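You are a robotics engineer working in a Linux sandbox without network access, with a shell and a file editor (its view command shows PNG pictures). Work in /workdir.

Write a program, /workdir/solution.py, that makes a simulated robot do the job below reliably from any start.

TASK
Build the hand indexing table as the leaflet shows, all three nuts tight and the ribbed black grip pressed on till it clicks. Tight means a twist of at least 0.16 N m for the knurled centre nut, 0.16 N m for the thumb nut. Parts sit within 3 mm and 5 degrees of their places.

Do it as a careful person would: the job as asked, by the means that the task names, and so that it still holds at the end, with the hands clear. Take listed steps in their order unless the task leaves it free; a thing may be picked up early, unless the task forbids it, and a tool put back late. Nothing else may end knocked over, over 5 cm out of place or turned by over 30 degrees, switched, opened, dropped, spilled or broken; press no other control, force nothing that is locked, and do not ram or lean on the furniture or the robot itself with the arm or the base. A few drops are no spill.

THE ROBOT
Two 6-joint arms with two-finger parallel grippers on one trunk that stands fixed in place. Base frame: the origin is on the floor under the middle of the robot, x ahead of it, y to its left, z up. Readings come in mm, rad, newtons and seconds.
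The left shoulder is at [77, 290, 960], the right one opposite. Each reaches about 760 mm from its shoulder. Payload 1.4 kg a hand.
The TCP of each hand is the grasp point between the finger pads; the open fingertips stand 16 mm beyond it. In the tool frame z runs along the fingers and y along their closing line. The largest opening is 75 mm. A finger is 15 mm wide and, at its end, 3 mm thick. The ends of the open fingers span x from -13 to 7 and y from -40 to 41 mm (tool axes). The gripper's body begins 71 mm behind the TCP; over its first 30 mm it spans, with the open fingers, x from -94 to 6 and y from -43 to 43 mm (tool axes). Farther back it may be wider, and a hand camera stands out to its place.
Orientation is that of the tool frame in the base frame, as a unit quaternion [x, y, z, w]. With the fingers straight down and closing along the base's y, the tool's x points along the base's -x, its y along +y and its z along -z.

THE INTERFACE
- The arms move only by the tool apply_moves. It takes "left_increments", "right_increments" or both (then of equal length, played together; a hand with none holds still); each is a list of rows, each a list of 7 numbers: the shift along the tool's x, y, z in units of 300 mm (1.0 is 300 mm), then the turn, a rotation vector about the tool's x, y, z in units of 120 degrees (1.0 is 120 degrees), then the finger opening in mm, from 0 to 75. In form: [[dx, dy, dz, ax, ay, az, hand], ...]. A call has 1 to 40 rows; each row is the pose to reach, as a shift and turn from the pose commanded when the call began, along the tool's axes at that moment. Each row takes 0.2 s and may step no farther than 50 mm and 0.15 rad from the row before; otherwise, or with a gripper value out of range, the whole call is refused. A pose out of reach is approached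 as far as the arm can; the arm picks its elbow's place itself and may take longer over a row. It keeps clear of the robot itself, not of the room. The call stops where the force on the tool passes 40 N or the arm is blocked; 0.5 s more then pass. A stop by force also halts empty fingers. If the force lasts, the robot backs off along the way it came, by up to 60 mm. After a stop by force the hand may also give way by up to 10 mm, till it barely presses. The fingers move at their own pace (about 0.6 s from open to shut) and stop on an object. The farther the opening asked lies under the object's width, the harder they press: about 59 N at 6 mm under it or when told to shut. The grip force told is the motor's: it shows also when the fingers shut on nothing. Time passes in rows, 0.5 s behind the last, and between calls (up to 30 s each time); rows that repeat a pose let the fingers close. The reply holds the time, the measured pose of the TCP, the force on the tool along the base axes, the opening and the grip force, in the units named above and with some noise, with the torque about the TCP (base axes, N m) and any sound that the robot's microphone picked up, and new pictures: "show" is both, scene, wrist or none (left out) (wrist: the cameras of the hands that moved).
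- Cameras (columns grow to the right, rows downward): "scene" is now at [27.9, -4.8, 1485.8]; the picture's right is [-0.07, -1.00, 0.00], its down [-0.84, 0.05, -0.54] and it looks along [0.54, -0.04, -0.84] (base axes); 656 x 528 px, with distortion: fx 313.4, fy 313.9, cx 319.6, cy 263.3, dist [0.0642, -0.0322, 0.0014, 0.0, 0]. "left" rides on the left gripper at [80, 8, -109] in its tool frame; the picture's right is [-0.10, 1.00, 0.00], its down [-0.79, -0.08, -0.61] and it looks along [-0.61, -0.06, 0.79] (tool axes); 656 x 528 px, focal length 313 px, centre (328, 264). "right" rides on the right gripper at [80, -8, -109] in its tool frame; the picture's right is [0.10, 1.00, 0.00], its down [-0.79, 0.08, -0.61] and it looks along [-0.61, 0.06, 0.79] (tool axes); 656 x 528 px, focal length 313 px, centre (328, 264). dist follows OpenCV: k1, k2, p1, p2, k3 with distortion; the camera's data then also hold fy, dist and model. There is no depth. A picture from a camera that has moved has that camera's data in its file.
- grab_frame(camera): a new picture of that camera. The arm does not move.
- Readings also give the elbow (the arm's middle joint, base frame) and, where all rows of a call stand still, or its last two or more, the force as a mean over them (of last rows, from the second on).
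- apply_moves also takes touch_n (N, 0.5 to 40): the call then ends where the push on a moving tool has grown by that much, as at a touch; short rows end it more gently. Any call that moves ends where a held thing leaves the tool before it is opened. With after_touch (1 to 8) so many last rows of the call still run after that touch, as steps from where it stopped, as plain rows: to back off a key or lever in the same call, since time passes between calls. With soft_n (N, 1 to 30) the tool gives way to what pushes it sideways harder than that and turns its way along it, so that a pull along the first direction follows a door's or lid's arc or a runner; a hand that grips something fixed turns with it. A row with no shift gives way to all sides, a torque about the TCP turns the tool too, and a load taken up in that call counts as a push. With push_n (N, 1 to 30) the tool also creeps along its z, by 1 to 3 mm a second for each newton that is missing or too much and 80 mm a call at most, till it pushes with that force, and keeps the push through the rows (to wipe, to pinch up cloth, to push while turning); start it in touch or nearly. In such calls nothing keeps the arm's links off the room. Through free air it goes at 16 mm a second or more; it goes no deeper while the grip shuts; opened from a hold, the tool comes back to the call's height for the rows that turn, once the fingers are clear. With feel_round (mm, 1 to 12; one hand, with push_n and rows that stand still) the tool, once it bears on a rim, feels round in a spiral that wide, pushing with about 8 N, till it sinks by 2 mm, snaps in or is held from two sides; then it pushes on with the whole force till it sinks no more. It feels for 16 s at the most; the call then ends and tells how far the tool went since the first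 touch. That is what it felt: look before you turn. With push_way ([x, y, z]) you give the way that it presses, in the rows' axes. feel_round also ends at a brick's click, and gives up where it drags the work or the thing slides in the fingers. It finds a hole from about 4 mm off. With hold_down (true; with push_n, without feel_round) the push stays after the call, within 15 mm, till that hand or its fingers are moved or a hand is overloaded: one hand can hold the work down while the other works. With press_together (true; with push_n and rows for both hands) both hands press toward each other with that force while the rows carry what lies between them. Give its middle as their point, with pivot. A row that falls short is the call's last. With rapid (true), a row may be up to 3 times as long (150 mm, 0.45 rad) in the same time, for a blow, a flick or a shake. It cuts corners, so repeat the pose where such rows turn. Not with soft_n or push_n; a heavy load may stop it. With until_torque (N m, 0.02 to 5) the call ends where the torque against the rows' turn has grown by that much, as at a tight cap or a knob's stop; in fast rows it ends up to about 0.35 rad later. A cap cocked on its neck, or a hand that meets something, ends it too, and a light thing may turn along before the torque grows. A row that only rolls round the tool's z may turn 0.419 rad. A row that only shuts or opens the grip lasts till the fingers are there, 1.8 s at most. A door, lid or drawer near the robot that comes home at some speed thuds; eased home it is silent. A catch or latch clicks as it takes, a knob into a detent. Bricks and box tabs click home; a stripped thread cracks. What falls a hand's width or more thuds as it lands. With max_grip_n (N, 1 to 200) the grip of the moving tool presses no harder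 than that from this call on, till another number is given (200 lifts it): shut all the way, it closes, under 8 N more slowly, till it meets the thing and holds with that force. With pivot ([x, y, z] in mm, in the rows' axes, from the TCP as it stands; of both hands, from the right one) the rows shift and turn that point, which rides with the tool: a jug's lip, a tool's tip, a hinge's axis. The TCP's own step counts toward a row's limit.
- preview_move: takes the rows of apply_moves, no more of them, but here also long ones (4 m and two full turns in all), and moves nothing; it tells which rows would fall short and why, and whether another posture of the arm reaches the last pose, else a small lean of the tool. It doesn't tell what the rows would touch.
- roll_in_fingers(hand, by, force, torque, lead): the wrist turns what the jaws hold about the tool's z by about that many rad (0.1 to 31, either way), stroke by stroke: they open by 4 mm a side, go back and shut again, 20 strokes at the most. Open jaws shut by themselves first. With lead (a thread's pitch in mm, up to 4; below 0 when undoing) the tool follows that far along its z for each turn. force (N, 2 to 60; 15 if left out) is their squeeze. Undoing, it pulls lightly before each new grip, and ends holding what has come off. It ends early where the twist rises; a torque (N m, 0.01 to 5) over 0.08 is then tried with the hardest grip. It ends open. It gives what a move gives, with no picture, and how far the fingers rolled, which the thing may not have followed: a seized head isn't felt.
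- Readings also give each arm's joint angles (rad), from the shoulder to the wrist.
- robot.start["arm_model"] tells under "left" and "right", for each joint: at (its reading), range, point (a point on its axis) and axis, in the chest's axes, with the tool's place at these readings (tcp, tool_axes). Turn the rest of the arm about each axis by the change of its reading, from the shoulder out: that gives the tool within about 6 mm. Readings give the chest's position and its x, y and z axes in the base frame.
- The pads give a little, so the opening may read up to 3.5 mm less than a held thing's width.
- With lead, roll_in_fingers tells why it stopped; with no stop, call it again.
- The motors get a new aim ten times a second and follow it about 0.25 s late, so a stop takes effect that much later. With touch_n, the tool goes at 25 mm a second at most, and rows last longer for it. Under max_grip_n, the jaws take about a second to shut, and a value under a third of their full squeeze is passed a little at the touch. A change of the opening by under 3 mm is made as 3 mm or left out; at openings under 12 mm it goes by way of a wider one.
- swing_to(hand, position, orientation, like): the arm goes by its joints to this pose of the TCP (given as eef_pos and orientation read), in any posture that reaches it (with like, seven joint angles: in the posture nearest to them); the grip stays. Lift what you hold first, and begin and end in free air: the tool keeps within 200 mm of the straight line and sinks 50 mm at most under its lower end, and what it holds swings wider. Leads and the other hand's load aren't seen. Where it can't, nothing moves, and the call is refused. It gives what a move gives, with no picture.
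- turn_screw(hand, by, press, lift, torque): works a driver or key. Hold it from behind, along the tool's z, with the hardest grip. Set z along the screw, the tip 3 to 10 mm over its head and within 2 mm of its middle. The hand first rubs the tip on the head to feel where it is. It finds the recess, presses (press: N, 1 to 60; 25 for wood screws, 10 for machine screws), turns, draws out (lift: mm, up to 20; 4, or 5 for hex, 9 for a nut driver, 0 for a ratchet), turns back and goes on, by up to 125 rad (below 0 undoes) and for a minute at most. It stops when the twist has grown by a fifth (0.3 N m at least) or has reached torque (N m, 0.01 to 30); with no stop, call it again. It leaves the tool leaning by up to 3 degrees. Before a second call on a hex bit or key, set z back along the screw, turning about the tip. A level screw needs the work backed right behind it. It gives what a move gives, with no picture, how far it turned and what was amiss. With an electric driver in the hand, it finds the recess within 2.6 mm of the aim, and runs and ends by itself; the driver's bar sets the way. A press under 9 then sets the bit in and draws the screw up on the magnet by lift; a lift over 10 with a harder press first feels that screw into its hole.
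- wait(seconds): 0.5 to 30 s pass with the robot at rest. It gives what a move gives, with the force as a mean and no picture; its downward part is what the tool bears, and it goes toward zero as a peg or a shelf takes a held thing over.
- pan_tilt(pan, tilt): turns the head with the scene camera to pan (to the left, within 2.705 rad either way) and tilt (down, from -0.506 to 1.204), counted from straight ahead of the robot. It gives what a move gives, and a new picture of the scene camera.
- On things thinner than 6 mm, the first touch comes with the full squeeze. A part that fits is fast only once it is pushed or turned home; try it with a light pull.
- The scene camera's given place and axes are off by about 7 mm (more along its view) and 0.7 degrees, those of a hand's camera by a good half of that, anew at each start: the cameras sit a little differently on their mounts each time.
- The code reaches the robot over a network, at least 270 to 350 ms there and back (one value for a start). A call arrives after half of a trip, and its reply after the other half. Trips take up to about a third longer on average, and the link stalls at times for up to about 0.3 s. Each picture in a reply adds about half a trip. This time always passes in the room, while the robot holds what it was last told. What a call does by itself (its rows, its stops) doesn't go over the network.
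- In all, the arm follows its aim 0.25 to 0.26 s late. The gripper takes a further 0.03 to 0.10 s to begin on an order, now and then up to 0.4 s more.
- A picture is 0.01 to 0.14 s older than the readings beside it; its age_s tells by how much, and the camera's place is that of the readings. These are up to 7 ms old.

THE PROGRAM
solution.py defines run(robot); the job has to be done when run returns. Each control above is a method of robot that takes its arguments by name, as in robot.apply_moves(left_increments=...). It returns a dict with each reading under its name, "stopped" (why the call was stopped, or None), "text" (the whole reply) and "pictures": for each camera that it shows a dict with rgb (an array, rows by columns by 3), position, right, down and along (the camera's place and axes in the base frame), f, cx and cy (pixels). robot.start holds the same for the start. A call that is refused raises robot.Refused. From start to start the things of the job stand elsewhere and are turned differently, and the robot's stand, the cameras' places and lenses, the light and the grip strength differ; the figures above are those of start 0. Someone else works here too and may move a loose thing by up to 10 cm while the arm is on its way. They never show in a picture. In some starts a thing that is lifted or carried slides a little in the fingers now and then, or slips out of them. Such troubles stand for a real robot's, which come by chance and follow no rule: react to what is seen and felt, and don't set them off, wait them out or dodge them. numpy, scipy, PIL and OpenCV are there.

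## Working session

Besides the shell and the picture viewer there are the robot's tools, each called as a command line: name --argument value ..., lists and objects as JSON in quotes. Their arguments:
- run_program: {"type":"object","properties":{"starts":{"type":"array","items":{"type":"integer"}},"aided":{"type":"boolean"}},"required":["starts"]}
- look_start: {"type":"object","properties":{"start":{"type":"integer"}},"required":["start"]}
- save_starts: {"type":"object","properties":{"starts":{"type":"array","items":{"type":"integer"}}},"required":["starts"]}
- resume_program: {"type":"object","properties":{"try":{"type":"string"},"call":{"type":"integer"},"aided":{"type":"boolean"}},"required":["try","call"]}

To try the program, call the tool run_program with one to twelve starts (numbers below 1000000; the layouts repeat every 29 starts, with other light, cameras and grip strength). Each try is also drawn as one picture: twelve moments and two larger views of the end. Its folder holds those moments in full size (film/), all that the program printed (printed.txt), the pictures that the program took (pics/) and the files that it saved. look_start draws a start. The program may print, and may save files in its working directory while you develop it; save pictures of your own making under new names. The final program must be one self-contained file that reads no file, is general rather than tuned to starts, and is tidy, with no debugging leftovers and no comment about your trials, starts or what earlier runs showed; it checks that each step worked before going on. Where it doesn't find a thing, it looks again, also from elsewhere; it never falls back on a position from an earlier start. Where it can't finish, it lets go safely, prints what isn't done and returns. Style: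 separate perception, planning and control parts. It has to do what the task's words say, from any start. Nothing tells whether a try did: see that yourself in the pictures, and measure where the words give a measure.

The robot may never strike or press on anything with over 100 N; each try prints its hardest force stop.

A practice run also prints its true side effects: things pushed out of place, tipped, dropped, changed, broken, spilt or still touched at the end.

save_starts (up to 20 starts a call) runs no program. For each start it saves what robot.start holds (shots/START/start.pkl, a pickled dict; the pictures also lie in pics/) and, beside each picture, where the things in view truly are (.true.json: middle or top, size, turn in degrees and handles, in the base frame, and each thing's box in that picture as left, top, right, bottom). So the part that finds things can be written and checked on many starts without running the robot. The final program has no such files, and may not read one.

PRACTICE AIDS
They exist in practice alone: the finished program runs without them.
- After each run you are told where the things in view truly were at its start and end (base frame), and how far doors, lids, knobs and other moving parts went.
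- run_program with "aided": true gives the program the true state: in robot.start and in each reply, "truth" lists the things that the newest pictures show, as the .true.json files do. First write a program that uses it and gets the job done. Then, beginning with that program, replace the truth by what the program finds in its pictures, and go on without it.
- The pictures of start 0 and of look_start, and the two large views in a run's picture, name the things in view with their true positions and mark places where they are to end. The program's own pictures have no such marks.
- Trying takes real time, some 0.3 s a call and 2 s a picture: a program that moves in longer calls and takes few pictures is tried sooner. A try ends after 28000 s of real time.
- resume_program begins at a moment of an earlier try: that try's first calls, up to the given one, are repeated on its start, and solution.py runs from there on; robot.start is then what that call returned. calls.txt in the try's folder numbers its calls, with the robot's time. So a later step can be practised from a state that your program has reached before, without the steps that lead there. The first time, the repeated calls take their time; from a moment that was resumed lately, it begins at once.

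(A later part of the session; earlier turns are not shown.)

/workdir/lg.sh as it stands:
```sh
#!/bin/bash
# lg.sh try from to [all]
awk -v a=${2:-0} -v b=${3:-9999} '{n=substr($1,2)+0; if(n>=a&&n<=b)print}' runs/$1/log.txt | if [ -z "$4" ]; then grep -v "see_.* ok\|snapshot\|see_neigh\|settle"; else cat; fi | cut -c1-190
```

resume_program --try "037_start135" --call 218

```text
start 135: the program ran to its end; ended at 1719 s after 427 calls; force stops 0; side effects: none; picture: runs/039_start135/film.png
truly, at the start (base frame, mm): thrust bearing middle [422.0, 201.0, 748.0], turned 161.0 degrees; worm wheel middle [349.0, 111.0, 755.0], turned 89.0 degrees; slotted face plate middle [339.0, 324.0, 753.0], turned 27.0 degrees; worm shaft middle [580.0, -77.0, 760.0], turned 3.0 degrees; half shell middle [461.0, -355.0, 748.0], turned -36.0 degrees; saddle clamp middle [354.0, -8.0, 748.0], turned -172.0 degrees; half shell middle [357.0, -129.0, 748.0], turned 64.0 degrees; saddle clamp middle [594.0, -222.0, 748.0], turned 151.0 degrees; thumb nut middle [476.0, -58.0, 747.0], turned -72.0 degrees; thumb nut middle [283.0, -50.0, 747.0], turned -111.0 degrees; knurled centre nut middle [242.0, 171.0, 747.0], turned -134.0 degrees; ribbed hand grip middle [436.0, -234.0, 764.0], turned -123.0 degrees; knob holder middle [436.0, -235.0, 744.0], turned -123.0 degrees; sample gear middle [355.0, -438.0, 749.0], turned -90.0 degrees; worm holder middle [580.0, -67.0, 751.0], turned -89.0 degrees; hand table leaflet middle [727.0, 84.0, 873.0], turned -94.0 degrees
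truly, at the end (base frame, mm): thrust bearing middle [455.0, 23.0, 762.0], turned -19.0 degrees; worm wheel middle [455.0, 23.0, 786.0], turned -19.0 degrees; slotted face plate middle [455.0, 23.0, 814.0], turned -90.0 degrees; worm shaft middle [411.0, 14.0, 777.0], turned 180.0 degrees; half shell middle [411.0, 67.0, 769.0], turned -90.0 degrees; saddle clamp middle [411.0, -21.0, 785.0], turned 90.0 degrees; half shell middle [411.0, -21.0, 769.0], turned 90.0 degrees; saddle clamp middle [411.0, 67.0, 785.0], turned -90.0 degrees; thumb nut middle [394.0, 67.0, 800.0], turned 24.0 degrees; thumb nut middle [394.0, -21.0, 800.0], turned -1.0 degrees; knurled centre nut middle [455.0, 23.0, 834.0], turned -174.0 degrees; ribbed hand grip middle [411.0, -49.0, 777.0], turned 0.0 degrees; sample gear middle [355.0, -438.0, 749.0], turned -90.0 degrees; brown sample mailer left inner wall middle [350.0, -537.0, 741.0], turned to 0.0 degrees (shut 90.0, open 0.0); brown sample mailer left wall top middle [350.0, -570.0, 741.0], turned to 0.0 degrees (shut 90.0, open 0.0); brown sample mailer left front ear middle [264.0, -613.0, 741.0], turned to -0.0 degrees (shut 90.0, open 0.0)
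truly, parts that move: brown sample mailer left inner wall turns from 90 (shut) to 0 (open) degrees: 0 at the start, 0 to 0 on the way, 0 at the end; brown sample mailer left wall top turns from 90 (shut) to 0 (open) degrees: 0 at the start, 0 to 0 on the way, 0 at the end; brown sample mailer left front ear turns from 90 (shut) to 0 (open) degrees: -0 at the start, -0 to -0 on the way, -0 at the end; brown sample mailer left outer wall turns from 90 (shut) to 0 (open) degrees: -0 at the start, -0 to -0 on the way, -0 at the end
The table is built.
```

```bash
cd /workdir; ./lg.sh 039_start135 219 245 all | grep -v "see_base\|settle\|snapshot\|travel" | cut -c1-170 | head -20; grep -v "height" runs/039_start135/log.txt | grep "turn \|twists\|stopped\|==\|TROUBLE" | cut -c1-200
```

```text
[220] see_part right worm shaft+ ok sup [0.55 0.55] n 624 d [ 0.18 -2.27  0.94  0.1  -0.23 -0.21] cam moved [ 0.1   0.17 -0.22] 0.4s
[220] == worm shaft right final lean 30 t 555.7
[222] see_part right worm shaft+ ok sup [0.57 0.57] n 591 d [-0.04  2.42  0.46 -0.15 -0.29  0.22] cam moved [ 0.11 -0.1  -0.09] 0.4s
[226]    regrip 11.1
[229]    regrip 11.1
[232]    regrip 11.1
[235]    gripped 9.2 56.9 room 6.0
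[237] see_load right worm shaft ok sup [0.43 0.44] n 205 d [ 0.48 -2.03  0.13 -0.38 -1.31 -0.44] cam moved [0. 0. 0.] 0.1s
[239] see_load right worm shaft ok sup [0.39 0.39 0.22 0.25 0.23 0.23 0.28 0.25 0.4  0.32 0.28 0.27 0.2  0.18 0.13] n 205 d [-0.26 -2.01  0.96 -0.18  0.94 -0.15] cam move
[241] see_load right worm shaft ok sup [0.44 0.45] n 214 d [-0.53 -0.41  0.94  1.27 -0.19  0.67] cam moved [0. 0. 0.] 0.1s
[243] see_load right worm shaft ok sup [0.41 0.41] n 216 d [-0.19 -2.14  1.13  0.39  0.12 -0.02] cam moved [0. 0. 0.] 0.1s
[245] see_load right worm shaft ok sup [0.42 0.41] n 204 d [-0.1  -2.03  0.84 -0.11 -0.38 -0.34] cam moved [0. 0. 0.] 0.1s
[245]    feed 0 depth 0.3 aside [ 0.3 -0.8  0. ] f 0.50 off 1.2
[220] == worm shaft right final lean 30 t 555.7
[252] == saddle clamp left final lean 10 t 622.1
[290] == saddle clamp right final lean 15 t 706.5
[313] == thumb nut right final lean 0 t 760.5
[343]    turn 0.01 lag [ 0.1 -0.4  0.7 -0.5 -0.3 -0.6] w 23.5 32.4
[346]    turn 0.03 lag [-0.  -0.1  0.5 -0.4 -0.1 -0.5] w 23.9 34.6
[349]    turn 0.04 lag [ 0.1  0.1 -0.   0.1 -0.2 -0.4] w 23.5 33.6
[352] apply_moves {'stopped': 'stopped in row 8 (left hand): the torque grew by the amount asked; the commanded pose is now the measured one'}
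[352]    turn inf lag [0. 0. 0. 0. 0. 0.] w 23.9 34.1
[361]    twists [0.06, 0.03, 0.04, 0.03, 0.06, 0.01]
[364]    turn 0.05 lag [ 0.2 -0.5  0.4  0.1 -0.4 -1.2] w 23.5 33.5
[367]    turn 0.06 lag [ 0.1 -0.8  0.5 -0.  -0.2 -0.7] w 23.9 33.8
[370]    turn 0.06 lag [-0.1 -0.8  0.5 -0.1 -0.3 -1. ] w 23.7 33.8
[373]    turn 0.03 lag [ 0.  -0.4 -0.2  0.6 -0.2 -0.8] w 23.9 33.9
[376]    turn 0.05 lag [-0.1 -0.9  0.6 -0.1 -0.2 -1.1] w 23.5 33.1
[379]    turn -0.01 lag [ 0.  -0.9  0.9 -0.4 -0.1 -1.2] w 23.8 33.1
[382] apply_moves {'stopped': 'stopped in row 18 (left hand): the torque grew by the amount asked; the commanded pose is now the measured one'}
[382]    turn inf lag [0. 0. 0. 0. 0. 0.] w 23.7 32.4
[390]    twists [0.2, 0.23, 0.15, 0.08, 0.32]
[397] == thumb nut right final lean 20 t 1037.7
[426]    turn 0.05 lag [ 0.3 -0.3 -0.1  0.3  0.4 -0.2] w 23.4 33.9
[429]    turn 0.02 lag [ 0.1 -0.6  0.7 -0.5  0.2 -0.6] w 23.9 33.0
[432]    turn 0.03 lag [ 0.1 -0.4  0.3 -0.1  0.  -0.4] w 23.4 32.9
[435] apply_moves {'stopped': 'stopped in row 5 (left hand): the torque grew by the amount asked; the commanded pose is now the measured one'}
[435]    turn inf lag [0. 0. 0. 0. 0. 0.] w 23.9 33.1
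[444]    twists [0.06, -0.01, 0.05, 0.03, 0.05, 0.02]
[447]    turn 0.0 lag [ 0.1 -0.4  0.2  0.3  0.4 -1.4] w 23.5 33.2
[450]    turn 0.04 lag [ 0.3 -0.6  0.4  0.1  0.4 -1.1] w 23.8 33.5
[453]    turn 0.06 lag [ 0.2 -0.5  0.3  0.1  0.4 -1.1] w 23.4 33.0
[456]    turn 0.07 lag [ 0.2 -0.5  0.2  0.1  0.5 -0.7] w 23.8 33.9
[459]    turn 0.0 lag [ 0.1 -0.4  0.1  0.5  0.2 -1.3] w 23.4 33.0
[462]    turn -0.02 lag [ 0.2 -0.6  0.4  0.   0.5 -1. ] w 23.9 33.5
[465] apply_moves {'stopped': 'stopped in row 20 (left hand): the torque grew by the amount asked; the commanded pose is now the measured one'}
[465]    turn inf lag [0. 0. 0. 0. 0. 0.] w 23.5 33.6
[472]    twists [0.17, 0.08, 0.22, 0.38]
[479] == hand grip right final lean 8 t 1303.3
[504] == face plate left final lean 0 t 1356.0
[525] see_turn left face plate ok sup [0.59 0.51 0.49 0.48 0.48 0.48 0.48 0.48 0.5 ] n 719 d [-0.34 -0.78  0.56 -0.36  0.19  0.25] cam moved [0. 0. 0.] 1.3s
[527] == centre nut left final lean 10 t 1415.8
[555] apply_moves {'stopped': 'stopped in row 14 (left hand): the torque grew by the amount asked; the commanded pose is now the measured one'}
[555]    turn inf lag [0. 0. 0. 0. 0. 0.] w 30.9 28.0
[564]    twists [0.03, 0.09, 0.07, 0.08, 0.06, 0.05]
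[567] apply_moves {'stopped': 'stopped in row 10 (left hand): the torque grew by the amount asked; the commanded pose is now the measured one'}
[567]    turn inf lag [0. 0. 0. 0. 0. 0.] w 30.8 26.7
[576]    twists [0.02, 0.02, 0.03, -0.01, 0.04, 0.07]
[579]    turn 0.05 lag [ 0.1 -0.2  0.2 -0.1  0.1 -0.9] w 30.4 28.2
[582] apply_moves {'stopped': 'stopped in row 6 (left hand): the torque grew by the amount asked; the commanded pose is now the measured one'}
[582]    turn inf lag [0. 0. 0. 0. 0. 0.] w 30.9 27.1
[591]    twists [0.07, 0.05, 0.05, 0.06, 0.05, 0.05]
[594] apply_moves {'stopped': 'stopped in row 9 (left hand): the torque grew by the amount asked; the commanded pose is now the measured one'}
[594]    turn inf lag [0. 0. 0. 0. 0. 0.] w 30.9 28.5
[603]    twists [0.07, 0.0, 0.05, 0.05, 0.03, 0.07]
[606] apply_moves {'stopped': 'stopped in row 26 (left hand): the torque grew by the amount asked; the commanded pose is now the measured one'}
[606]    turn inf lag [0. 0. 0. 0. 0. 0.] w 30.4 26.8
[615]    twists [0.06, 0.07, 0.04, 0.01, 0.06, 0.04]
[618]    turn 0.03 lag [ 0.2  0.1 -0.  -0.   0.  -0.7] w 30.9 27.2
[621]    turn 0.07 lag [ 0.2 -0.1  0.3 -0.2  0.3 -0.8] w 30.2 28.3
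[624]    turn 0.03 lag [ 0.1  0.3 -0.3  0.3  0.  -1. ] w 30.9 27.1
[627]    turn 0.08 lag [ 0.2  0.1  0.1 -0.1  0.3 -0.8] w 30.4 27.2
[630]    turn 0.0 lag [ 0.1 -0.   0.1 -0.1  0.1 -0.8] w 30.9 27.0
[633] apply_moves {'stopped': 'stopped in row 14 (left hand): the torque grew by the amount asked; the commanded pose is now the measured one'}
[633]    turn inf lag [0. 0. 0. 0. 0. 0.] w 30.2 27.0
[638]    twists [0.23, 0.32]
[644] see_turn left face plate ok sup [0.58 0.5  0.49 0.48 0.48 0.48 0.48 0.48 0.49] n 629 d [-0.   -0.52  0.44 -0.26  0.53  0.28] cam moved [0. 0. 0.] 1.3s
```

```bash
cd /workdir && wc src/*.py && cat src/i_skills.py
```

```text
   204    978   7755 src/a_geometry.py
   156   1119   7417 src/b_models.py
   292   2087  16229 src/c_vision.py
   130    968   7100 src/d_parts.py
   130    840   6749 src/e_arm_model.py
   343   2231  17772 src/f_world.py
   142    987   8113 src/fx_hunt.py
   436   3225  25150 src/g_planning.py
   178   1015   8746 src/h_control.py
   383   2186  19162 src/i_skills.py
   302   1458  13940 src/j_job.py
  2696  17094 138133 total


# ======================================================================================
# Control II: what a hand can do with a part, each thing checked by sight or touch
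# ======================================================================================

TIGHT = 0.26  # N m as read at the wrist: the 0.16 that is asked for, the wrist's friction and a margin


class Hands:
    def __init__(self, robot, world):
        self.world, self.arms = world, [Arm(robot, side) for side in ("left", "right")]
        self.strategist = Strategist(world, self.arms)

    def planner(self, arm, part=None):
        others = [body for other in self.arms if other is not arm for body in other.bodies()]
        return Planner(arm, self.world.bodies(part) + others)

    def look(self, arm):
        eye = Eye(arm, arm.view(), self.world)
        eye.see_base()
        return eye

    def sight(self, arm, goal):
        """Looks at the held part; returns the tool's pose that brings it to goal."""
        if not self.look(arm).see_load():
            raise Trouble("it isn't seen in the fingers")
        return goal @ inv(arm.load.T)

    def travel(self, arm, T, opening=75):
        """Takes a hand through free air; empty fingers that are wider than opening close to that."""
        load = arm.load and arm.load.body
        target, opening = arm.model.joints(T), min(opening, arm.opening)
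        width = arm.width if load else opening
        route = np.isfinite(target).all() and self.planner(arm).route(arm.q, target, width, load)
        if not route:
            raise NoWay(f"there is no free way for the {arm.side} arm")
        arm.exit = arm.over = None
        try:
            arm.glide(route, opening)
            log('  travel', arm.side, len(route), 'off %.1f' % apart(arm.T, T)[0])
            if apart(arm.T, T)[0] > 25:
                raise Stopped(f"the {arm.side} hand is held off its way")
        except Stopped:
            arm.exit = Stance(shifted(arm.T, 45 * Z), Z, opening)
            raise
        if apart(arm.T, T)[0] > 10:
            arm.trust_readings()

    @staticmethod
    def park_pose(arm):
        foot = arm.chain.points[0]
        return pose([foot[0] + 200, 1.45 * foot[1], 1000], np.diag([-1.0, 1, -1]))

    def park(self, but=None):
        for arm in self.arms:
            if arm is not but and apart(arm.T, self.park_pose(arm))[0] > 50:
                self.travel(arm, self.park_pose(arm))

    def look_at(self, point, yaw=0, distance=210):
        """A look at a point with whichever hand gets there best; None if neither does."""
        for arm, T in islice(self.strategist.viewpoints(point, yaw, distance), 3):
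            self.park(but=arm)
            with suppress(NoWay):
                self.travel(arm, T)
                if arm.opening < 40:
                    arm.fingers(75)
                return self.look(arm)
        return None

    def hunt(self, part, point):
        """Takes pictures of a point from three sides, to find a lost part in them."""
        hunt = Hunt(part, self.world)
        for yaw, distance in ((0, 210), (60, 200), (-60, 200), (30, 230), (-30, 230), (0, 270), (45, 280), (-45, 280)):
            eye = len(hunt.shots) < 3 and self.look_at(point, yaw, distance)
            if eye:
                eye.see_around(point)
                hunt.add(eye.view, eye.others(part))
        return hunt

    def stand_off(self, plan, distances, room):
        """The nearest of some poses on the way in to a part at which the hand has room."""
        planner, pick = self.planner(plan.arm), plan.pick
        stops = [T for T in (shifted(pick.T, d * pick.back) for d in distances) if np.isfinite(planner.strain(T))]
        return max(stops, key=lambda T: planner.clearance(T, pick.opening, enough=room),
                   default=shifted(pick.T, distances[0] * pick.back))

    def hover(self, plan):
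        """Brings a hand over a part and looks where that and its neighbours truly lie."""
        arm, part = plan.arm, plan.part
        self.park(but=arm)
        self.travel(arm, self.stand_off(plan, (70, 95, 120), 10), plan.pick.opening)
        arm.over, eye = plan.pick.T, self.look(arm)
        if not (eye.see_part(part, 30) or eye.see_part(part, 140)):
            part.lose(part.T)
            part.blame(plan)
            raise Trouble("it isn't where it was")
        eye.see_around(part.middle, but=part)

    def close_in(self, plan):
        """Takes a last, near look at a part; returns the tool's pose for taking it."""
        arm, part, before = plan.arm, plan.part, plan.part.T
        arm.exit, arm.over = plan.pick._replace(T=arm.T), None
        arm.settle(self.stand_off(plan, (28, 42, 56, 70), AMPLE), plan.pick.opening)
        if not self.look(arm).see_part(part, 12) or np.any(np.greater(apart(before, part.T), (6, 0.25))):
            raise Trouble("it doesn't lie as it did a moment ago")
        return part.T @ inv(before) @ plan.pick.T

    def drag(self, plan):
        """Presses the shut fingertips on a part and draws it over the bench."""
        arm, part, length = plan.arm, plan.part, np.linalg.norm(plan.by)
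        target, press = self.close_in(plan), min(3 + part.mishaps.total(), 7)
        arm.line(shifted(target, 4 * Z), 5)
        arm.line(shifted(target, -5 * Z), 2)
        start, before = pose([*target[:2, 3], arm.T[2, 3]], target[:3, :3]), part.T
        log('   touch', (arm.T - target)[:3, 3].round(1), 'by', plan.by.round(0))
        path = arm.model.joints(np.array([shifted(start, s * plan.by) for s in np.linspace(0, 1, int(length / 3))]))
        try:
            arm.play(arm.lead(path), push=0.5 * (press + part.kind.weight) * unit(plan.by) - press * Z)
            arm.play(np.array([arm.q] * 2))
        finally:
            part.T = shifted(before, (arm.T - start)[:3, 3] * [1, 1, 0])
            part.dragged += length
            arm.exit = plan.leaving._replace(T=shifted(arm.T, 12 * Z + 65 * plan.leaving.back))
        arm.line(shifted(arm.T, 12 * Z), 3)
        self.back_out(arm)
        if part.perched or not self.look(arm).see_part(part, 20 + length):
            part.lose(part.T)
            return
        log('   dragged', (part.T - before)[:3, 3].round(1), 'turned %.0f' % (apart(before, part.T)[1] / DEG))
        part.dragged += apart(before, part.T)[0] - length
        if apart(before, part.T)[0] < 0.3 * length:
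            raise Trouble("the fingertips slide over it")

    def grasp(self, plan):
        """Goes down on a part from over it and closes the fingers."""
        arm, part, hold = plan.arm, plan.part, inv(plan.part.T) @ plan.pick.T
        target, place = self.close_in(plan), part.T
        self.world.lift(part)
        arm.line(target, 6)
        for _ in range(2):
            if apart(arm.T, target)[0] > 1.5:
                arm.line(target)
        for _ in range(4):
            at = inv(arm.T) @ place
            arm.fingers(0, max_grip_n=70 if part.kind.weight > 1 else 45)
            if plan.grasp not in WORM.grasps or arm.width < plan.grasp.width:
                break
            log('   regrip', arm.width)
            arm.fingers(plan.pick.opening)  # their edges are on the shoulder beside its thin end, where it would swing
            arm.line(shifted(arm.T, -2 * place[:3, 1]), 1)
        if abs(arm.width + 0.5 - plan.grasp.width) > 3:
            raise Trouble(f"the fingers closed to {arm.width} mm instead of {plan.grasp.width}")
        held = from_twist(to_twist(at @ hold) * [1, 0, 1, 0, 1, 0]) @ inv(hold)
        log('   gripped', arm.width, arm.reply[arm.side + '_grasp_force'], 'room %.1f' % plan.pick.room)
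        arm.load = Load(part, arm.width, held, held, held, place[:3, :3])
        arm.exit = Stance(shifted(arm.T, 25 * Z), Z, plan.pick.opening)

    def present(self, plan):
        """Brings the held part to just before its seat's entry; returns the plan, amended if the part has slid."""
        arm, kind = plan.arm, plan.part.kind
        entry, planner, settled, led_in = -kind.way * (kind.entry + 4), self.planner(arm), 0, False
        for _ in range(6):
            seated = self.sight(arm, plan.goal)
            slid = np.any(np.greater(apart(seated, plan.place.T), (4, 5 * DEG)))
            too_far = np.isinf(planner.strain(shifted(seated, entry)))
            if slid and (too_far or planner.clearance(seated, arm.width + 5) < 0):
                plan = self.strategist.amend(plan)
                log('   AMEND', plan is not None)
                if plan is None:
                    raise Trouble("it has slid too far in the fingers")
                seated = plan.place.T
            target = shifted(seated, entry)
            distance, angle = apart(arm.T, target)
            aside = np.linalg.norm(np.cross((target - arm.T)[:3, 3], kind.way))
            if distance > 38 or angle > 8 * DEG or (distance > 10 and not led_in and planner.clearance(
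                    shifted(target, (arm.T - target)[:3, 3] / 2), arm.width, arm.load.body, enough=1) < 0):
                self.travel(arm, planner.lead_in(target, arm.width, arm.load.body))
                led_in = True
            elif settled < 2 and (aside > 1.2 or distance > 4):
                arm.settle(target)
                settled += 1
            else:
                return plan
        raise Trouble("it keeps sliding in the fingers")

    def feed(self, arm, goal, tolerance=2.0):
        """Feeds the held part along its way to goal. Where it bears on a rim it is slid towards the middle, where it
        jams it is wiggled."""
        def offset():
            whole = (goal - arm.T @ arm.load.T)[:3, 3]
            return whole @ way, whole - way * (whole @ way)

        seated, way, force, stuck = goal @ inv(arm.load.T), arm.load.part.kind.way, 0.5, 0
        for _ in range(50):
            before, aside = offset()
            guess = 0.12 * stuck * rot(way * 2.4 * stuck) @ X
            toward = unit(aside + guess)
            if not stuck:
                step = min(14, before + 6)
                arm.line(shifted(seated, way * (step - before)), 2.5)
            elif stuck % 3 == 0 or (stuck == 1 and np.linalg.norm(aside) < 0.6):
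                arm.wiggle(shifted(seated, -way * before), way, min(1 + stuck // 4, 4))
            else:
                arm.slide(shifted(seated, guess + 0.8 * toward - way * before), 2 * way + force * toward)
            free = before - offset()[0] > (2.5 if stuck else step - 5) and offset()[0] > tolerance
            if not free:
                seated = self.sight(arm, goal)
                log('   feed', stuck, 'depth %.1f' % offset()[0], 'aside', offset()[1].round(1), 'f %.2f' % force, 'off %.1f' % depth_off(arm.T @ arm.load.T, goal, way, arm.model.camera(arm.q)[:3, 3]))
                (short, aside), eye = offset(), arm.model.camera(arm.q)[:3, 3]
                if short < 5 and depth_off(arm.T @ arm.load.T, goal, way, eye) < tolerance:
                    return
                if stuck % 3:
                    force = np.clip(force + np.clip(0.15 * ((aside + guess) @ toward + 0.8), -0.4, 0.35), 0.2, 2.5)
            stuck = 0 if free else stuck + 1
            if stuck > 18:
                break
        raise Miss(f"it stays {offset()[0]:.0f} mm short of its seat")

    @staticmethod
    def is_fast(arm, way):
        """Whether the held part withstands a light pull against the way it went on."""
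        arm.play(np.array([arm.q] * 2))
        before = arm.T
        arm.line(shifted(before, -8 * way), 2.5)
        given = (before - arm.T)[:3, 3] @ way
        log('   pull', given)
        if given < 4.2:
            arm.line(before, 2.5)
        return given < 4.2

    def press_on(self, arm, goal):
        """Slides the held grip on its shaft and pushes ever harder till it clicks."""
        way = arm.load.part.kind.way
        self.feed(arm, shifted(goal, -7 * way))
        ramp_up_and_down = np.interp(range(12), [-1, 4, 6, 11], [0, 1, 1, 0])[:, None]
        for force in (4, 18, 24, 30):
            q = arm.model.joints(self.sight(arm, goal))
            with suppress(Stopped):
                arm.play(np.array([q] * 12), push=force * ramp_up_and_down * way, max_grip_n=200)
            if any(sound in str(arm.reply.get("heard")) for sound in ("snap", "click")):
                return
        if not self.is_fast(arm, way):
            raise Miss("it doesn't click on")

    def start_nut(self, arm, goal):
        """Sets the held nut on its stud and gives it a first turn."""
        part = arm.load.part
        self.feed(arm, shifted(goal, (part.kind.entry - 1.5) * Z), 2.5)
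        T = shifted(goal @ inv(arm.load.T), (part.kind.entry - 3) * Z)
        tools, first = self.planner(arm, part).stroke(T, goal[:3, 3], arm.width + 6)
        log('   first stroke', len(tools), first)
        arm.play(arm.lead(arm.model.joints(tools[first:])), push=-Z, max_grip_n=part.kind.squeeze)
        arm.exit = arm.exit._replace(T=shifted(arm.T, 15 * Z))
        if not self.is_fast(arm, -Z):
            raise Miss("it doesn't catch its thread")

    @contextmanager
    def straddling(self, part):
        """Keeps open fingers round a part on its stud; gives what Strategist.screwing does."""
        arm, width, tools = self.strategist.screwing(part) or (None, None, None)
        if arm is None:
            raise Trouble("there is no room to turn it")
        part.mishaps[arm.side] += 1
        middle = tools[len(tools) // 2]
        log('   stroke', arm.side, len(tools))
        self.park(but=arm)
        self.travel(arm, shifted(middle, 40 * Z), width + 10)
        self.look(arm)
        arm.settle(shifted(middle, 22 * Z), width + 10)
        self.look(arm)
        try:
            arm.line(middle, 5)
            yield arm, width, tools
        finally:
            arm.exit = Stance(shifted(arm.T, 35 * Z), Z, width + 10)
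        self.back_out(arm)

    def tighten(self, part):
        """Turns a nut down its stud stroke by stroke till it is tight; returns the arm that did it. A nut that may be
        snug is turned in small steps only, since fingers that slip far round it roll off."""
        squeeze, sag, snug = part.kind.squeeze, 0, bool(part.mishaps)
        with self.straddling(part) as (arm, width, tools):
            for _ in range(12 * 48 // len(tools)):
                stroke = arm.model.joints(shifted(tools, sag * Z))
                if snug or self.turn(arm, stroke, width, max_grip_n=squeeze, until_torque=0.14) > 0.11:
                    twist = self.try_twist(arm, stroke[max(0, len(tools) // 2 - 3):], width, squeeze)
                    if twist >= TIGHT:
                        return arm
                    snug = twist > 0.15
                    squeeze += 6 * snug
                log('   height %.1f sag %.1f' % ((arm.T - tools[0])[2, 3], sag))
                sag = np.clip(sag + 0.6 * (tools[0] - arm.T)[2, 3], -2, 5)
            raise Trouble("it doesn't get tight")

    def rotate(self, part, angle):
        """Turns a part on its stud counter-clockwise by an angle, as far as one stroke goes."""
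        with self.straddling(part) as (arm, width, tools):
            most = 7.5 * DEG * (len(tools) - 2)
            arc = spin(Z, np.linspace(-0.5, 0.5, 9) * np.clip(angle, -most, most), part.seat[:3, 3])
            self.turn(arm, arm.model.joints(arc @ tools[len(tools) // 2]), width, max_grip_n=60)

    @staticmethod
    def swing_back(arm, stroke):
        """Takes the open fingers back along a stroke to its start."""
        arm.play(arm.lead(stroke[np.abs(stroke - arm.q).sum(1).argmin()::-1]))

    def turn(self, arm, stroke, width, **limits):
        """Grips a nut at the start of a stroke, turns and opens; returns the twist that was felt at the end, which is
        infinite where the stroke was cut short."""
        self.swing_back(arm, stroke)
        try:
            arm.play(arm.lead(np.vstack([stroke[:1], stroke[:1], stroke])), 0, **limits)
            twist = arm.twist
        except Stopped:
            twist = np.inf
        log('   turn', twist, 'lag', ((arm.aim - arm.q) / DEG).round(1), 'w', arm.width, arm.reply[arm.side + '_grasp_force'])
        self.let_go(arm, width)
        return twist

    @staticmethod
    def let_go(arm, width):
        """Opens the fingers round a nut, which should still be between them."""
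        if abs(arm.width + 0.5 - width) > 3:
            raise Trouble(f"the fingers have come off it and are {arm.width} mm apart")
        arm.play(np.array([arm.q] * 2), width + 10)

    def try_twist(self, arm, stroke, width, squeeze):
        """Turns a nut on in small steps; returns the greatest twist that it withstood."""
        self.swing_back(arm, stroke)
        arm.fingers(0, max_grip_n=squeeze)
        twists = []
        for before, q in zip(stroke, stroke[1:7]):
            with suppress(Stopped):
                arm.play(arm.lead(np.linspace(before, q, 3)[1:]))
                twists.append(arm.twist)
            if max(twists, default=0) >= TIGHT:
                break
        log('   twists', twists)
        self.let_go(arm, width)
        return max(twists, default=0)

    def release(self, arm, stance):
        """Lets go of the held part and backs out."""
        arm.load = None
        arm.play(np.array([arm.q] * 2))
        arm.exit = stance._replace(T=shifted(arm.T, 70 * stance.back))
        self.back_out(arm)

    @staticmethod
    def back_out(arm):
        """Draws a hand out to free air, with the fingers open unless they hold a part."""
        way_out, arm.exit = arm.exit, None
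        if way_out and not arm.load:
            arm.fingers(way_out.opening)
        if way_out:
            path = arm.straight(pose(way_out.T[:3, 3], arm.T[:3, :3]), 5)
            path = path[arm.chain.slack(path) > min(0.01, arm.chain.slack(arm.q) - 0.005)]
            if len(path):
                arm.play(arm.lead(path[np.r_[:min(5, len(path) - 1), 5:len(path) - 1:2, len(path) - 1]]))

    def lay(self, arm, stance, doubtful):
        """Lays the held part on the bench; one that has swung in the fingers is set on its low end and swung back
        about that. If it is doubtful how it then lies, it counts as lost."""
        def touch_down(T):
            """The shift from the stance at which the part, held at T, has its lowest corner where that is to lie."""
            now, then = (carry(stance.T @ held, part.kind.shape.corners) for held in (T, load.first))
            lowest = now[:, 2].argmin()
            return np.r_[(then - now)[lowest, :2], max(BENCH - now[lowest, 2], -2)]

        part, load = arm.load.part, arm.load
        self.look(arm).see_load()
        self.travel(arm, shifted(stance.T, touch_down(load.T) + 28 * Z))
        self.look(arm).see_load()
        arm.exit = stance._replace(T=arm.T, back=Z)
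        if touch_down(load.T)[2] > 6:
            arm.line(shifted(stance.T, touch_down(load.T)), 4)
            load.T = load.first
        arm.line(shifted(stance.T, touch_down(load.T) - 2.5 * Z), 4)
        part.put(arm.T @ load.T, np.inf)
        self.release(arm, stance)
        if doubtful or not self.look(arm).see_part(part, 40):
            part.lose(part.T)
```

```bash
cd /workdir && cat src/j_job.py src/h_control.py
```

```text
# ======================================================================================
# The job: the leaflet's steps in their order, each taken up again after a trouble
# ======================================================================================

ATTEMPTS = 10  # troubles in one step
MOVES = 30  # things done in one step
SEARCHES = 2  # of the whole bench for one part
SETBACKS = (Trouble, ValueError)  # the latter comes from a fit or a plan that has no numerical solution


class Job:
    def __init__(self, robot):
        self.robot, self.world = robot, World()
        self.hands = Hands(robot, self.world)

    def overview(self, pan=0.05, tilt=1.0):
        view = View(self.robot.pan_tilt(pan=pan, tilt=tilt)["pictures"]["scene"])
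        return view, [body for arm in self.hands.arms for body in arm.bodies()]

    def stand_by(self):
        """Takes the hands out of the head's view."""
        for arm in self.hands.arms:
            Eye(arm, View(self.robot.start["pictures"][arm.side]), self.world).see_hand()
            with suppress(Stopped):
                arm.glide([arm.model.joints(self.hands.park_pose(arm))], 75)

    def get_ready(self):
        """Surveys the bench with the head, and finds out where the hands truly are."""
        self.hands.park()
        for pan, tilt in ((0.05, 1.0), (0.25, 0.9), (-0.2, 0.9), (0.05, 0.75)):
            view, hands = self.overview(pan, tilt)
            if self.world.find_fixtures(view, hands):
                break
        else:
            raise Trouble("the table's base and the leaflet aren't to be seen")
        self.world.survey(view, hands)
        for arm in self.hands.arms:
            self.calibrate(arm)
            self.hands.park()

    def calibrate(self, arm):
        """Lets a hand look at the base from several sides."""
        target, good = carry(self.world.base, [-15, 0, 15]), 0
        for yaw, distance in ((0, 270), (0, 230), (60, 230), (25, 210), (-60, 230), (-25, 210), (0, 200), (40, 250)):
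            planner = self.hands.planner(arm)
            views = [planner.outlook(target, distance, yaw, lean) for lean in range(5 + 15 * (good % 2), 50, 5)]
            views = [T for T in views if np.isfinite(planner.strain(T)) and planner.clearance(T, 75) > 8]
            if views and good < 5:
                self.hands.travel(arm, views[0])
                eye = Eye(arm, arm.view(), self.world)
                good += eye.see_base()
                eye.see_hand()
        if good < 3:
            raise Trouble(f"the {arm.side} camera doesn't make out the base")

    def inspect(self):
        """Lets a hand's camera check a part that only the head has seen; tells whether there was one."""
        part = min((part for part in self.world.parts if part.loose and not part.checked),
                   key=lambda part: part.T[1, 3], default=None)
        if part:
            point = part.middle
            eye = self.hands.look_at(point)
            if eye:
                eye.see_around(point, but=part)
            part.checked = True
            if eye and not (eye.see_part(part, 30) or eye.see_part(part, 120)):
                part.lose(None)
        return part is not None

    def leads(self, part):
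        """Points near which a lost part may lie: where it was, where the head sees its like, and where it doesn't
        see well."""
        if part.last is not None:
            yield np.r_[carry(part.last, part.kind.shape.middle)[:2], BENCH + 20]
        for pan in (0.05, -0.3, 0.35):
            self.hands.park()
            view, hands = self.overview(pan)
            hunt = Hunt(part, self.world)
            hunt.add(view, [(shape, inv(view.T) @ T) for shape, T in self.world.bodies(part) + hands])
            yield from hunt.spots(self.world.base[:3, 3], 480)[:2]
        for x, y in ((60, 110), (60, -110), (-110, 0), (-160, 250), (-160, -250), (40, -300), (40, 280)):
            yield self.world.base[:3, 3] + [x, y, 20]

    def finds(self, part, likely):
        """What the hands' cameras find along the leads; each place is searched once."""
        searched = []
        for point in (point for point in self.leads(part) if is_new(point, searched, 30)):
            wide = self.hands.hunt(part, point)
            for spot in (spot for spot in wide.spots(point, 140) if is_new(spot, searched, 20)):
                searched.append(spot)
                yield (self.hands.hunt(part, spot) if is_new(spot, [point], 50) else wide).find(spot, likely)
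            searched.append(point)

    def find(self, part):
        """Looks for a part whose place isn't known, first on its seat if it was lost on the way in there."""
        kind, likely = part.kind, [] if part.last is None else [part.last, *self.world.nests(part)]
        for seat in self.world.open_seats(part) if likely else ():
            if np.linalg.norm(np.cross((seat - part.last)[:3, 3], kind.way)) < 15:
                seat, last = nearest(seat @ kind.alike, part.last), part.last
                likely += [shifted(seat, -kind.way * short) for short in np.arange(0, kind.entry + 8, 5)]
                part.T = part.seat = seat
                if self.sits(None, part, kind.entry if kind.squeeze else 0):
                    return
                part.lose(last)
        best = Find(0.2 if part.sought else 0.3, None)
        for found in self.finds(part, likely):
            best = max(best, found, key=lambda found: found.sureness)
            if best.sureness > 0.45:
                break
        if best.T is None:
            part.sought += 1
            raise Trouble(f"the {kind.name} isn't to be found")
        part.put(best.T, 3 if self.world.touches(part, best.T) else 6)
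        log('   FOUND', kind.name, '%.2f' % best.sureness, part.middle.round(0), 'down', part.rest.down, 'perched' if part.perched else '', 'tilt %.0f' % (np.arccos(np.clip(-best.T[2, :3] @ part.rest.down, -1, 1)) / DEG))

    def recover(self):
        """Gets the hands out into free air, and empty."""
        for arm in self.hands.arms:
            if arm.load:
                place = arm.T @ arm.load.T
                with suppress(Stopped):
                    arm.fingers(0)
                if arm.width < arm.load.width - 6:
                    arm.load.part.lose(place)
                    arm.load = None
            if arm.exit:
                self.hands.back_out(arm)
                arm.trust_readings()
            if arm.load:
                stance = self.hands.strategist.laying(arm)
                if stance is None:
                    raise Trouble("there is no place to lay it down")
                self.hands.lay(arm, stance, doubtful=True)

    def sits(self, arm, part, height=0.0):
        """Whether a part is seen on its seat, or no higher over it than given; an arm that is near looks first."""
        for yaw in (None if arm else 0, 50, -50):
            eye = self.hands.look(arm) if yaw is None else self.hands.look_at(part.seat[:3, 3], yaw)
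            short = eye and eye.see_seated(part)
            log('   seat', part.kind.name, short)
            if short is not None and short < height + 2.5:
                return True
        return False

    def check_seat(self, arm, part, height=0.0):
        if not self.sits(arm, part, height):
            part.lose(part.seat)
            raise Trouble("it isn't seen on its seat")

    def install(self, plan):
        """Takes the held part to its seat and leaves it there."""
        hands, arm, part, kind = self.hands, plan.arm, plan.part, plan.part.kind
        put_on = hands.start_nut if kind.squeeze else hands.press_on if kind is GRIP else hands.feed
        for attempt in range(3):
            if attempt or np.linalg.norm(np.cross((plan.goal - arm.T @ arm.load.T)[:3, 3], kind.way)) > 3:
                hands.back_out(arm)
                plan = hands.present(plan)
            arm.exit = plan.place._replace(T=shifted(plan.goal @ inv(arm.load.T), -kind.way * (kind.entry + 8)))
            try:
                put_on(arm, plan.goal)
                break
            except Miss as miss:
                log('MISS', miss)
                if attempt == 2:
                    raise
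        part.T = part.seat = plan.goal
        hands.release(arm, plan.place._replace(back=Z) if kind.squeeze else plan.place)
        self.check_seat(arm, part, kind.entry if kind.squeeze else 0)

    def approach(self, choose):
        """Hovers over parts till the plan that choose() gives suits what the hand's camera sees."""
        plan = choose()
        for _ in range(5):
            if plan is None:
                raise Trouble("there is no way to take it")
            self.hands.hover(plan)
            before, plan = plan, choose()
            if (type(plan) is type(before) and plan.arm is before.arm and plan.part is before.part
                    and np.all(np.less(apart(before.pick.T, plan.pick.T), (15, 0.3)))):
                return plan
        raise Trouble("it shows differently at each look")

    def move(self, choose):
        """Carries out the plan that choose() gives."""
        plan = self.approach(choose)
        arm, part = plan.arm, plan.part
        log('==', part.kind.name, arm.side, 'DRAG' if isinstance(plan, Drag) else 'final' if plan.final else 'STAGE', 'lean %.0f' % (np.arccos(min(1, -plan.pick.T[2, 2])) / DEG), 't', arm.reply['time'])
        part.blame(plan)
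        if isinstance(plan, Drag):
            self.hands.drag(plan)
        else:
            self.hands.grasp(plan)
            if plan.final:
                self.install(plan)
                part.fitted = not part.kind.squeeze
            else:
                self.hands.back_out(arm)
                self.hands.lay(arm, plan.place, doubtful=part.overturned or part.perched)
        part.mishaps.clear()

    def find_strays(self):
        """Looks for a lost part that hasn't been looked for yet; tells whether there was one."""
        for part in self.world.parts:
            if part.kind.seats and part.T is None and not part.sought:
                self.find(part)
                return True
        return False

    def square_plate(self):
        """Turns the face plate square if it isn't, with its nut eased; tells whether that had to be done."""
        (plate,), (nut,) = self.world.parts_of(PLATE), self.world.parts_of(CENTRE_NUT)
        eye = self.hands.look_at(plate.seat[:3, 3])
        angle = eye.see_turn(plate) if eye else 0
        log('   plate turned %.1f' % (angle / DEG))
        if abs(angle) < (3.8 if nut.fitted else 2) * DEG:
            return False
        if nut.fitted:
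            nut.fitted = False
            self.hands.rotate(nut, np.pi)
        self.hands.rotate(plate, -angle)
        return True

    def prepare(self):
        """Does one thing that makes the bench ready for building; tells whether there was one to do."""
        strategist = self.hands.strategist
        if self.inspect() or self.find_strays():
            return True
        for part in self.world.parts:
            if part.kind.seats and part.loose and strategist.hemmed_in(part) and strategist.relocate(part):
                self.move(lambda: strategist.relocate(part))
                return True
        return False

    def advance(self, kind):
        """Does one thing that brings the parts of a kind nearer to being fitted; tells whether there was one to do."""
        strategist = self.hands.strategist
        parts = [part for part in self.world.parts_of(kind) if not part.fitted]
        if not parts:
            return kind in (PLATE, CENTRE_NUT) and self.square_plate()
        started, loose = [part for part in parts if part.seat is not None], [part for part in parts if part.loose]
        if started:
            self.check_seat(self.hands.tighten(started[0]) if kind.squeeze else None, started[0])
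            started[0].fitted = True
        elif self.find_strays():
            pass
        elif not loose:
            if parts[0].sought >= SEARCHES:
                raise Trouble("it is gone")
            self.find(parts[0])
        elif blocking := next(filter(strategist.relocate, strategist.in_the_way(kind)), None):
            self.move(lambda: strategist.relocate(blocking))
        else:
            self.move(lambda: strategist.fetch([part for part in parts if part.loose]))
        return True

    def persist(self, name, action):
        """Repeats an action till it has nothing left to do, and puts things in order after each trouble."""
        troubles, muddled = 0, True
        for _ in range(MOVES):
            try:
                if muddled:
                    self.recover()
                    muddled = False
                if not action():
                    return
                snapshot(self, name)
            except SETBACKS as trouble:
                print(f"{name}: {trouble}")
                log('TROUBLE', trouble)
                troubles, muddled = troubles + 1, True
                if troubles >= ATTEMPTS:
                    break
        raise Trouble(f"{name}: given up")

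    def build(self):
        self.stand_by()
        self.persist("looking round", self.get_ready)
        with suppress(Trouble):
            self.persist("making ready", self.prepare)
        for kind in STEPS:
            self.persist(kind.name, lambda: self.advance(kind))

    def withdraw(self):
        """Leaves nothing in the fingers and takes the hands away from the table."""
        for _ in range(3):
            with suppress(*SETBACKS):
                self.recover()
                self.hands.park()
                return


def run(robot):
    job = Job(robot)
    try:
        job.build()
    except SETBACKS as trouble:
        print(trouble)
    job.withdraw()
    missing = [part.kind.name for part in job.world.parts if part.kind.seats and not part.fitted]
    print("Not fitted: " + ", ".join(missing) if missing else "The table is built.")


# ======================================================================================
# Control I: moving one arm. Its joints are soft and stick, so rows lead the way they go.
# ======================================================================================

ROW_UNITS = np.r_[np.full(3, 300.0), np.full(3, 120 * DEG)]
STIFFNESS = np.array([75.0, 80, 80, 10, 10, 10])  # N m for each rad that a joint is off its aim
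FRICTION = np.array([0.13, 0.42, 0.38, 0.24, 0.22, 0.25]) * DEG  # how far each joint trails its aim
DITHER = np.array([0.3, 1.0, 1.0, 0.6, 0.5, 0.7]) * DEG


class Trouble(Exception):
    """A step didn't go as planned; the message says what was seen or felt."""


class Stopped(Trouble):
    """The robot ended a move before its last row."""


class NoWay(Trouble):
    """A hand hasn't set out, since no free way was found for it."""


class Miss(Trouble):
    """A part that is still in the hand didn't go home."""


@dataclass
class Load:
    part: Part
    width: float
    T: np.ndarray  # the part's pose in the tool's frame
    gripped: np.ndarray  # the same, when it last slid
    first: np.ndarray  # the same, when the fingers closed
    lay: np.ndarray  # its orientation in the room at that time

    @property
    def body(self):
        return self.part.kind.shape, self.T


class Arm:
    def __init__(self, robot, side):
        start = robot.start
        self.robot, self.side, self.load = robot, side, None
        self.over = None  # the tool pose that the hand hovers for
        self.exit = None  # while the hand is close among things: a Stance whose pose is in free air
        self.chain = Chain(start["arm_model"][side], pose(start["chest position"], np.transpose(start["chest axes"])))
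        self.read(start)
        self.model = Calibration(self.chain, inv(self.chain.forward(self.q)) @ View(start["pictures"][side]).T)
        self.aim, self.opening = self.q, min(75.0, self.width)

    def read(self, reply):
        self.reply = reply
        turn = Rotation.from_quat(reply[f"{self.side}_orientation"]).as_matrix()
        self.q = self.chain.inverse(pose(reply[f"{self.side}_eef_pos"], turn), reached=True)
        self.width = reply[f"{self.side}_gripper_width"]

    @property
    def T(self):
        return self.model.tool(self.q)

    def bodies(self):
        return [(finger_shape(round(self.width)), self.T), (WRIST, self.T)]

    @property
    def twist(self):
        """The torque about the vertical with which the hand turns something clockwise."""
        return self.reply[f"{self.side}_wrist_torque"][2]

    @property
    def point(self):
        """Where forces act, in the tool's frame: at the middle of the load."""
        return carry(self.load.T, self.load.part.kind.shape.middle) if self.load else 0 * Z

    def give(self, q, push=0 * Z):
        """How far beyond q the joints must aim to bear the load and to push with a force."""
        weight = self.load.part.kind.weight if self.load else 0
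        return self.chain.torques(q, self.point, push + weight * Z) / STIFFNESS

    def play(self, path, opening=None, push=0 * Z, **options):
        """Runs rows of joints; opening and push are one value or one for each row."""
        if not np.isfinite(path).all():
            raise Trouble(f"the {self.side} arm doesn't reach that far")
        aims, openings = [self.aim], [self.opening]
        for q, width in zip(np.clip(path + self.give(path, push), *self.chain.limits.T),
                            np.broadcast_to(self.opening if opening is None else opening, len(path))):
            count = 1 + int(max(np.divide(apart(*self.chain.forward(np.array([aims[-1], q]))), (45, 0.145))))
            aims += list(np.linspace(aims[-1], q, count + 1)[1:])
            openings += [width] * count
        for first in range(1, len(aims), 40):
            chunk = slice(first, first + 40)
            start = inv(self.chain.forward(self.aim))
            rows = [[*(to_twist(start @ T) / ROW_UNITS).tolist(), float(width)]
                    for T, width in zip(self.chain.forward(np.array(aims[chunk])), openings[chunk])]
            try:
                self.read(self.robot.apply_moves(**{f"{self.side}_increments": rows}, **options))
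            except self.robot.Refused as refusal:
                raise Trouble(f"a move of the {self.side} arm was refused: {refusal}") from refusal
            self.aim, self.opening = aims[chunk][-1], openings[chunk][-1]
            short = [key for key in self.reply if key.startswith(f"{self.side} hand")]
            if self.reply["stopped"] or short:
                self.trust_readings()
                raise Stopped(f"the {self.side} arm stopped: {self.reply['stopped'] or short[0]}")

    def lead(self, path):
        """The rows that make the joints follow a path in spite of their friction."""
        path = np.vstack([self.q, path])
        stuck, rows = np.zeros(6), []
        for before, q in zip(path, path[1:]):
            stuck = np.clip(stuck + 3 * (q - before), -FRICTION, FRICTION)
            rows.append(q + stuck)
        return np.array(rows)

    def glide(self, waypoints, opening=None, step=32):
        """Goes through joint waypoints, easing in and out."""
        points = np.vstack([self.q] + list(waypoints))
        lengths = np.r_[0, np.cumsum((np.abs(np.diff(points, axis=0)) * JOINT_LEVERS).max(1) + 1e-6)]
        fine = np.array([np.interp(np.linspace(0, lengths[-1], 60), lengths, joint) for joint in points.T]).T
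        tools = self.chain.forward(fine)
        steps = [max(d / step, a / 0.1) for d, a in (apart(A, B) for A, B in zip(tools, tools[1:]))]
        effort = np.r_[0, np.cumsum(steps) + 1e-9 * np.arange(1, 60)]
        count = int(effort[-1]) + 3
        speed = np.minimum(1, np.minimum(np.arange(count) + 0.5, count - 0.5 - np.arange(count)) / 2)
        marks = np.cumsum(speed) / speed.sum() * effort[-1]
        self.play(self.lead(np.array([np.interp(marks, effort, joint) for joint in fine.T]).T), opening)

    def straight(self, T, step):
        """Joints along the straight line from here to a tool pose."""
        here = self.T
        turn, count = rotvec(here[:3, :3].T @ T[:3, :3]), int(np.ceil(max(np.divide(apart(here, T), (step, 0.05)))))
        shares = np.linspace(0, 1, max(count, 1) + 1)[1:]
        return self.model.joints(np.array([pose((1 - s) * here[:3, 3] + s * T[:3, 3], here[:3, :3] @ rot(turn * s))
                                           for s in shares]))

    def line(self, T, step=10, opening=None, **options):
        self.play(self.lead(self.straight(T, step)), opening, **options)

    def settle(self, T, opening=None):
        """Goes to a near pose and shakes the friction out; what is left is the command's own error."""
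        q = self.model.joints(T)
        swings = np.repeat([1, -0.8, 0.62, -0.46, 0.32, -0.2, 0], 2)[:-1]
        self.play(np.vstack([self.straight(T, 12), q + swings[:, None] * DITHER]), opening)
        if apart(self.T, T)[0] > 12:
            raise Stopped(f"the {self.side} hand is held off its way")
        self.trust_readings()

    def trust_readings(self):
        """Takes the place where the free arm has come to rest for the one that it was told."""
        self.aim = self.q + self.give(self.q)

    def wiggle(self, T, way, level):
        """Presses the load along a way while it circles and rocks about a pose, the more the higher the level."""
        count = np.arange(26)
        swell = np.minimum(1, np.minimum(count + 1, 25 - count) / 5)[:, None]
        u = unit(np.cross(way, X))
        circle, rock = (swell * (np.outer(np.cos(a), u) + np.outer(np.sin(a), np.cross(way, u)))
                        for a in (count * 2 * np.pi / 7, count * 2 * np.pi / -11))
        rock = 0.5 * rock + np.outer(np.sin(count * 2 * np.pi / 9), way) * swell
        centre = carry(T, self.point)
        tools = [pose(centre + 1.3 * level * c, rot(r * (0.6 + 0.5 * level) * DEG)) @ pose(-centre) @ T
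                 for c, r in zip(circle, rock)]
        self.play(self.lead(self.model.joints(np.array(tools))), push=(1.5 + 0.8 * level) * way)

    def slide(self, T, push):
        """Draws the load to a pose while it pushes with a force."""
        path = np.linspace(self.q, self.model.joints(T), 4)[[0, 1, 2, 3, 3]]
        self.play(self.lead(path), push=push)

    def fingers(self, opening, **options):
        """Moves the fingers while the arm stays where it is and pushes on nothing."""
        self.play(np.array([self.q] * 4), opening, **options)

    def view(self):
        view = View(self.robot.grab_frame(camera=self.side)["pictures"][self.side])
        self.q = self.chain.inverse(view.T @ inv(self.model.nominal_mount), reached=True)
        return view
```

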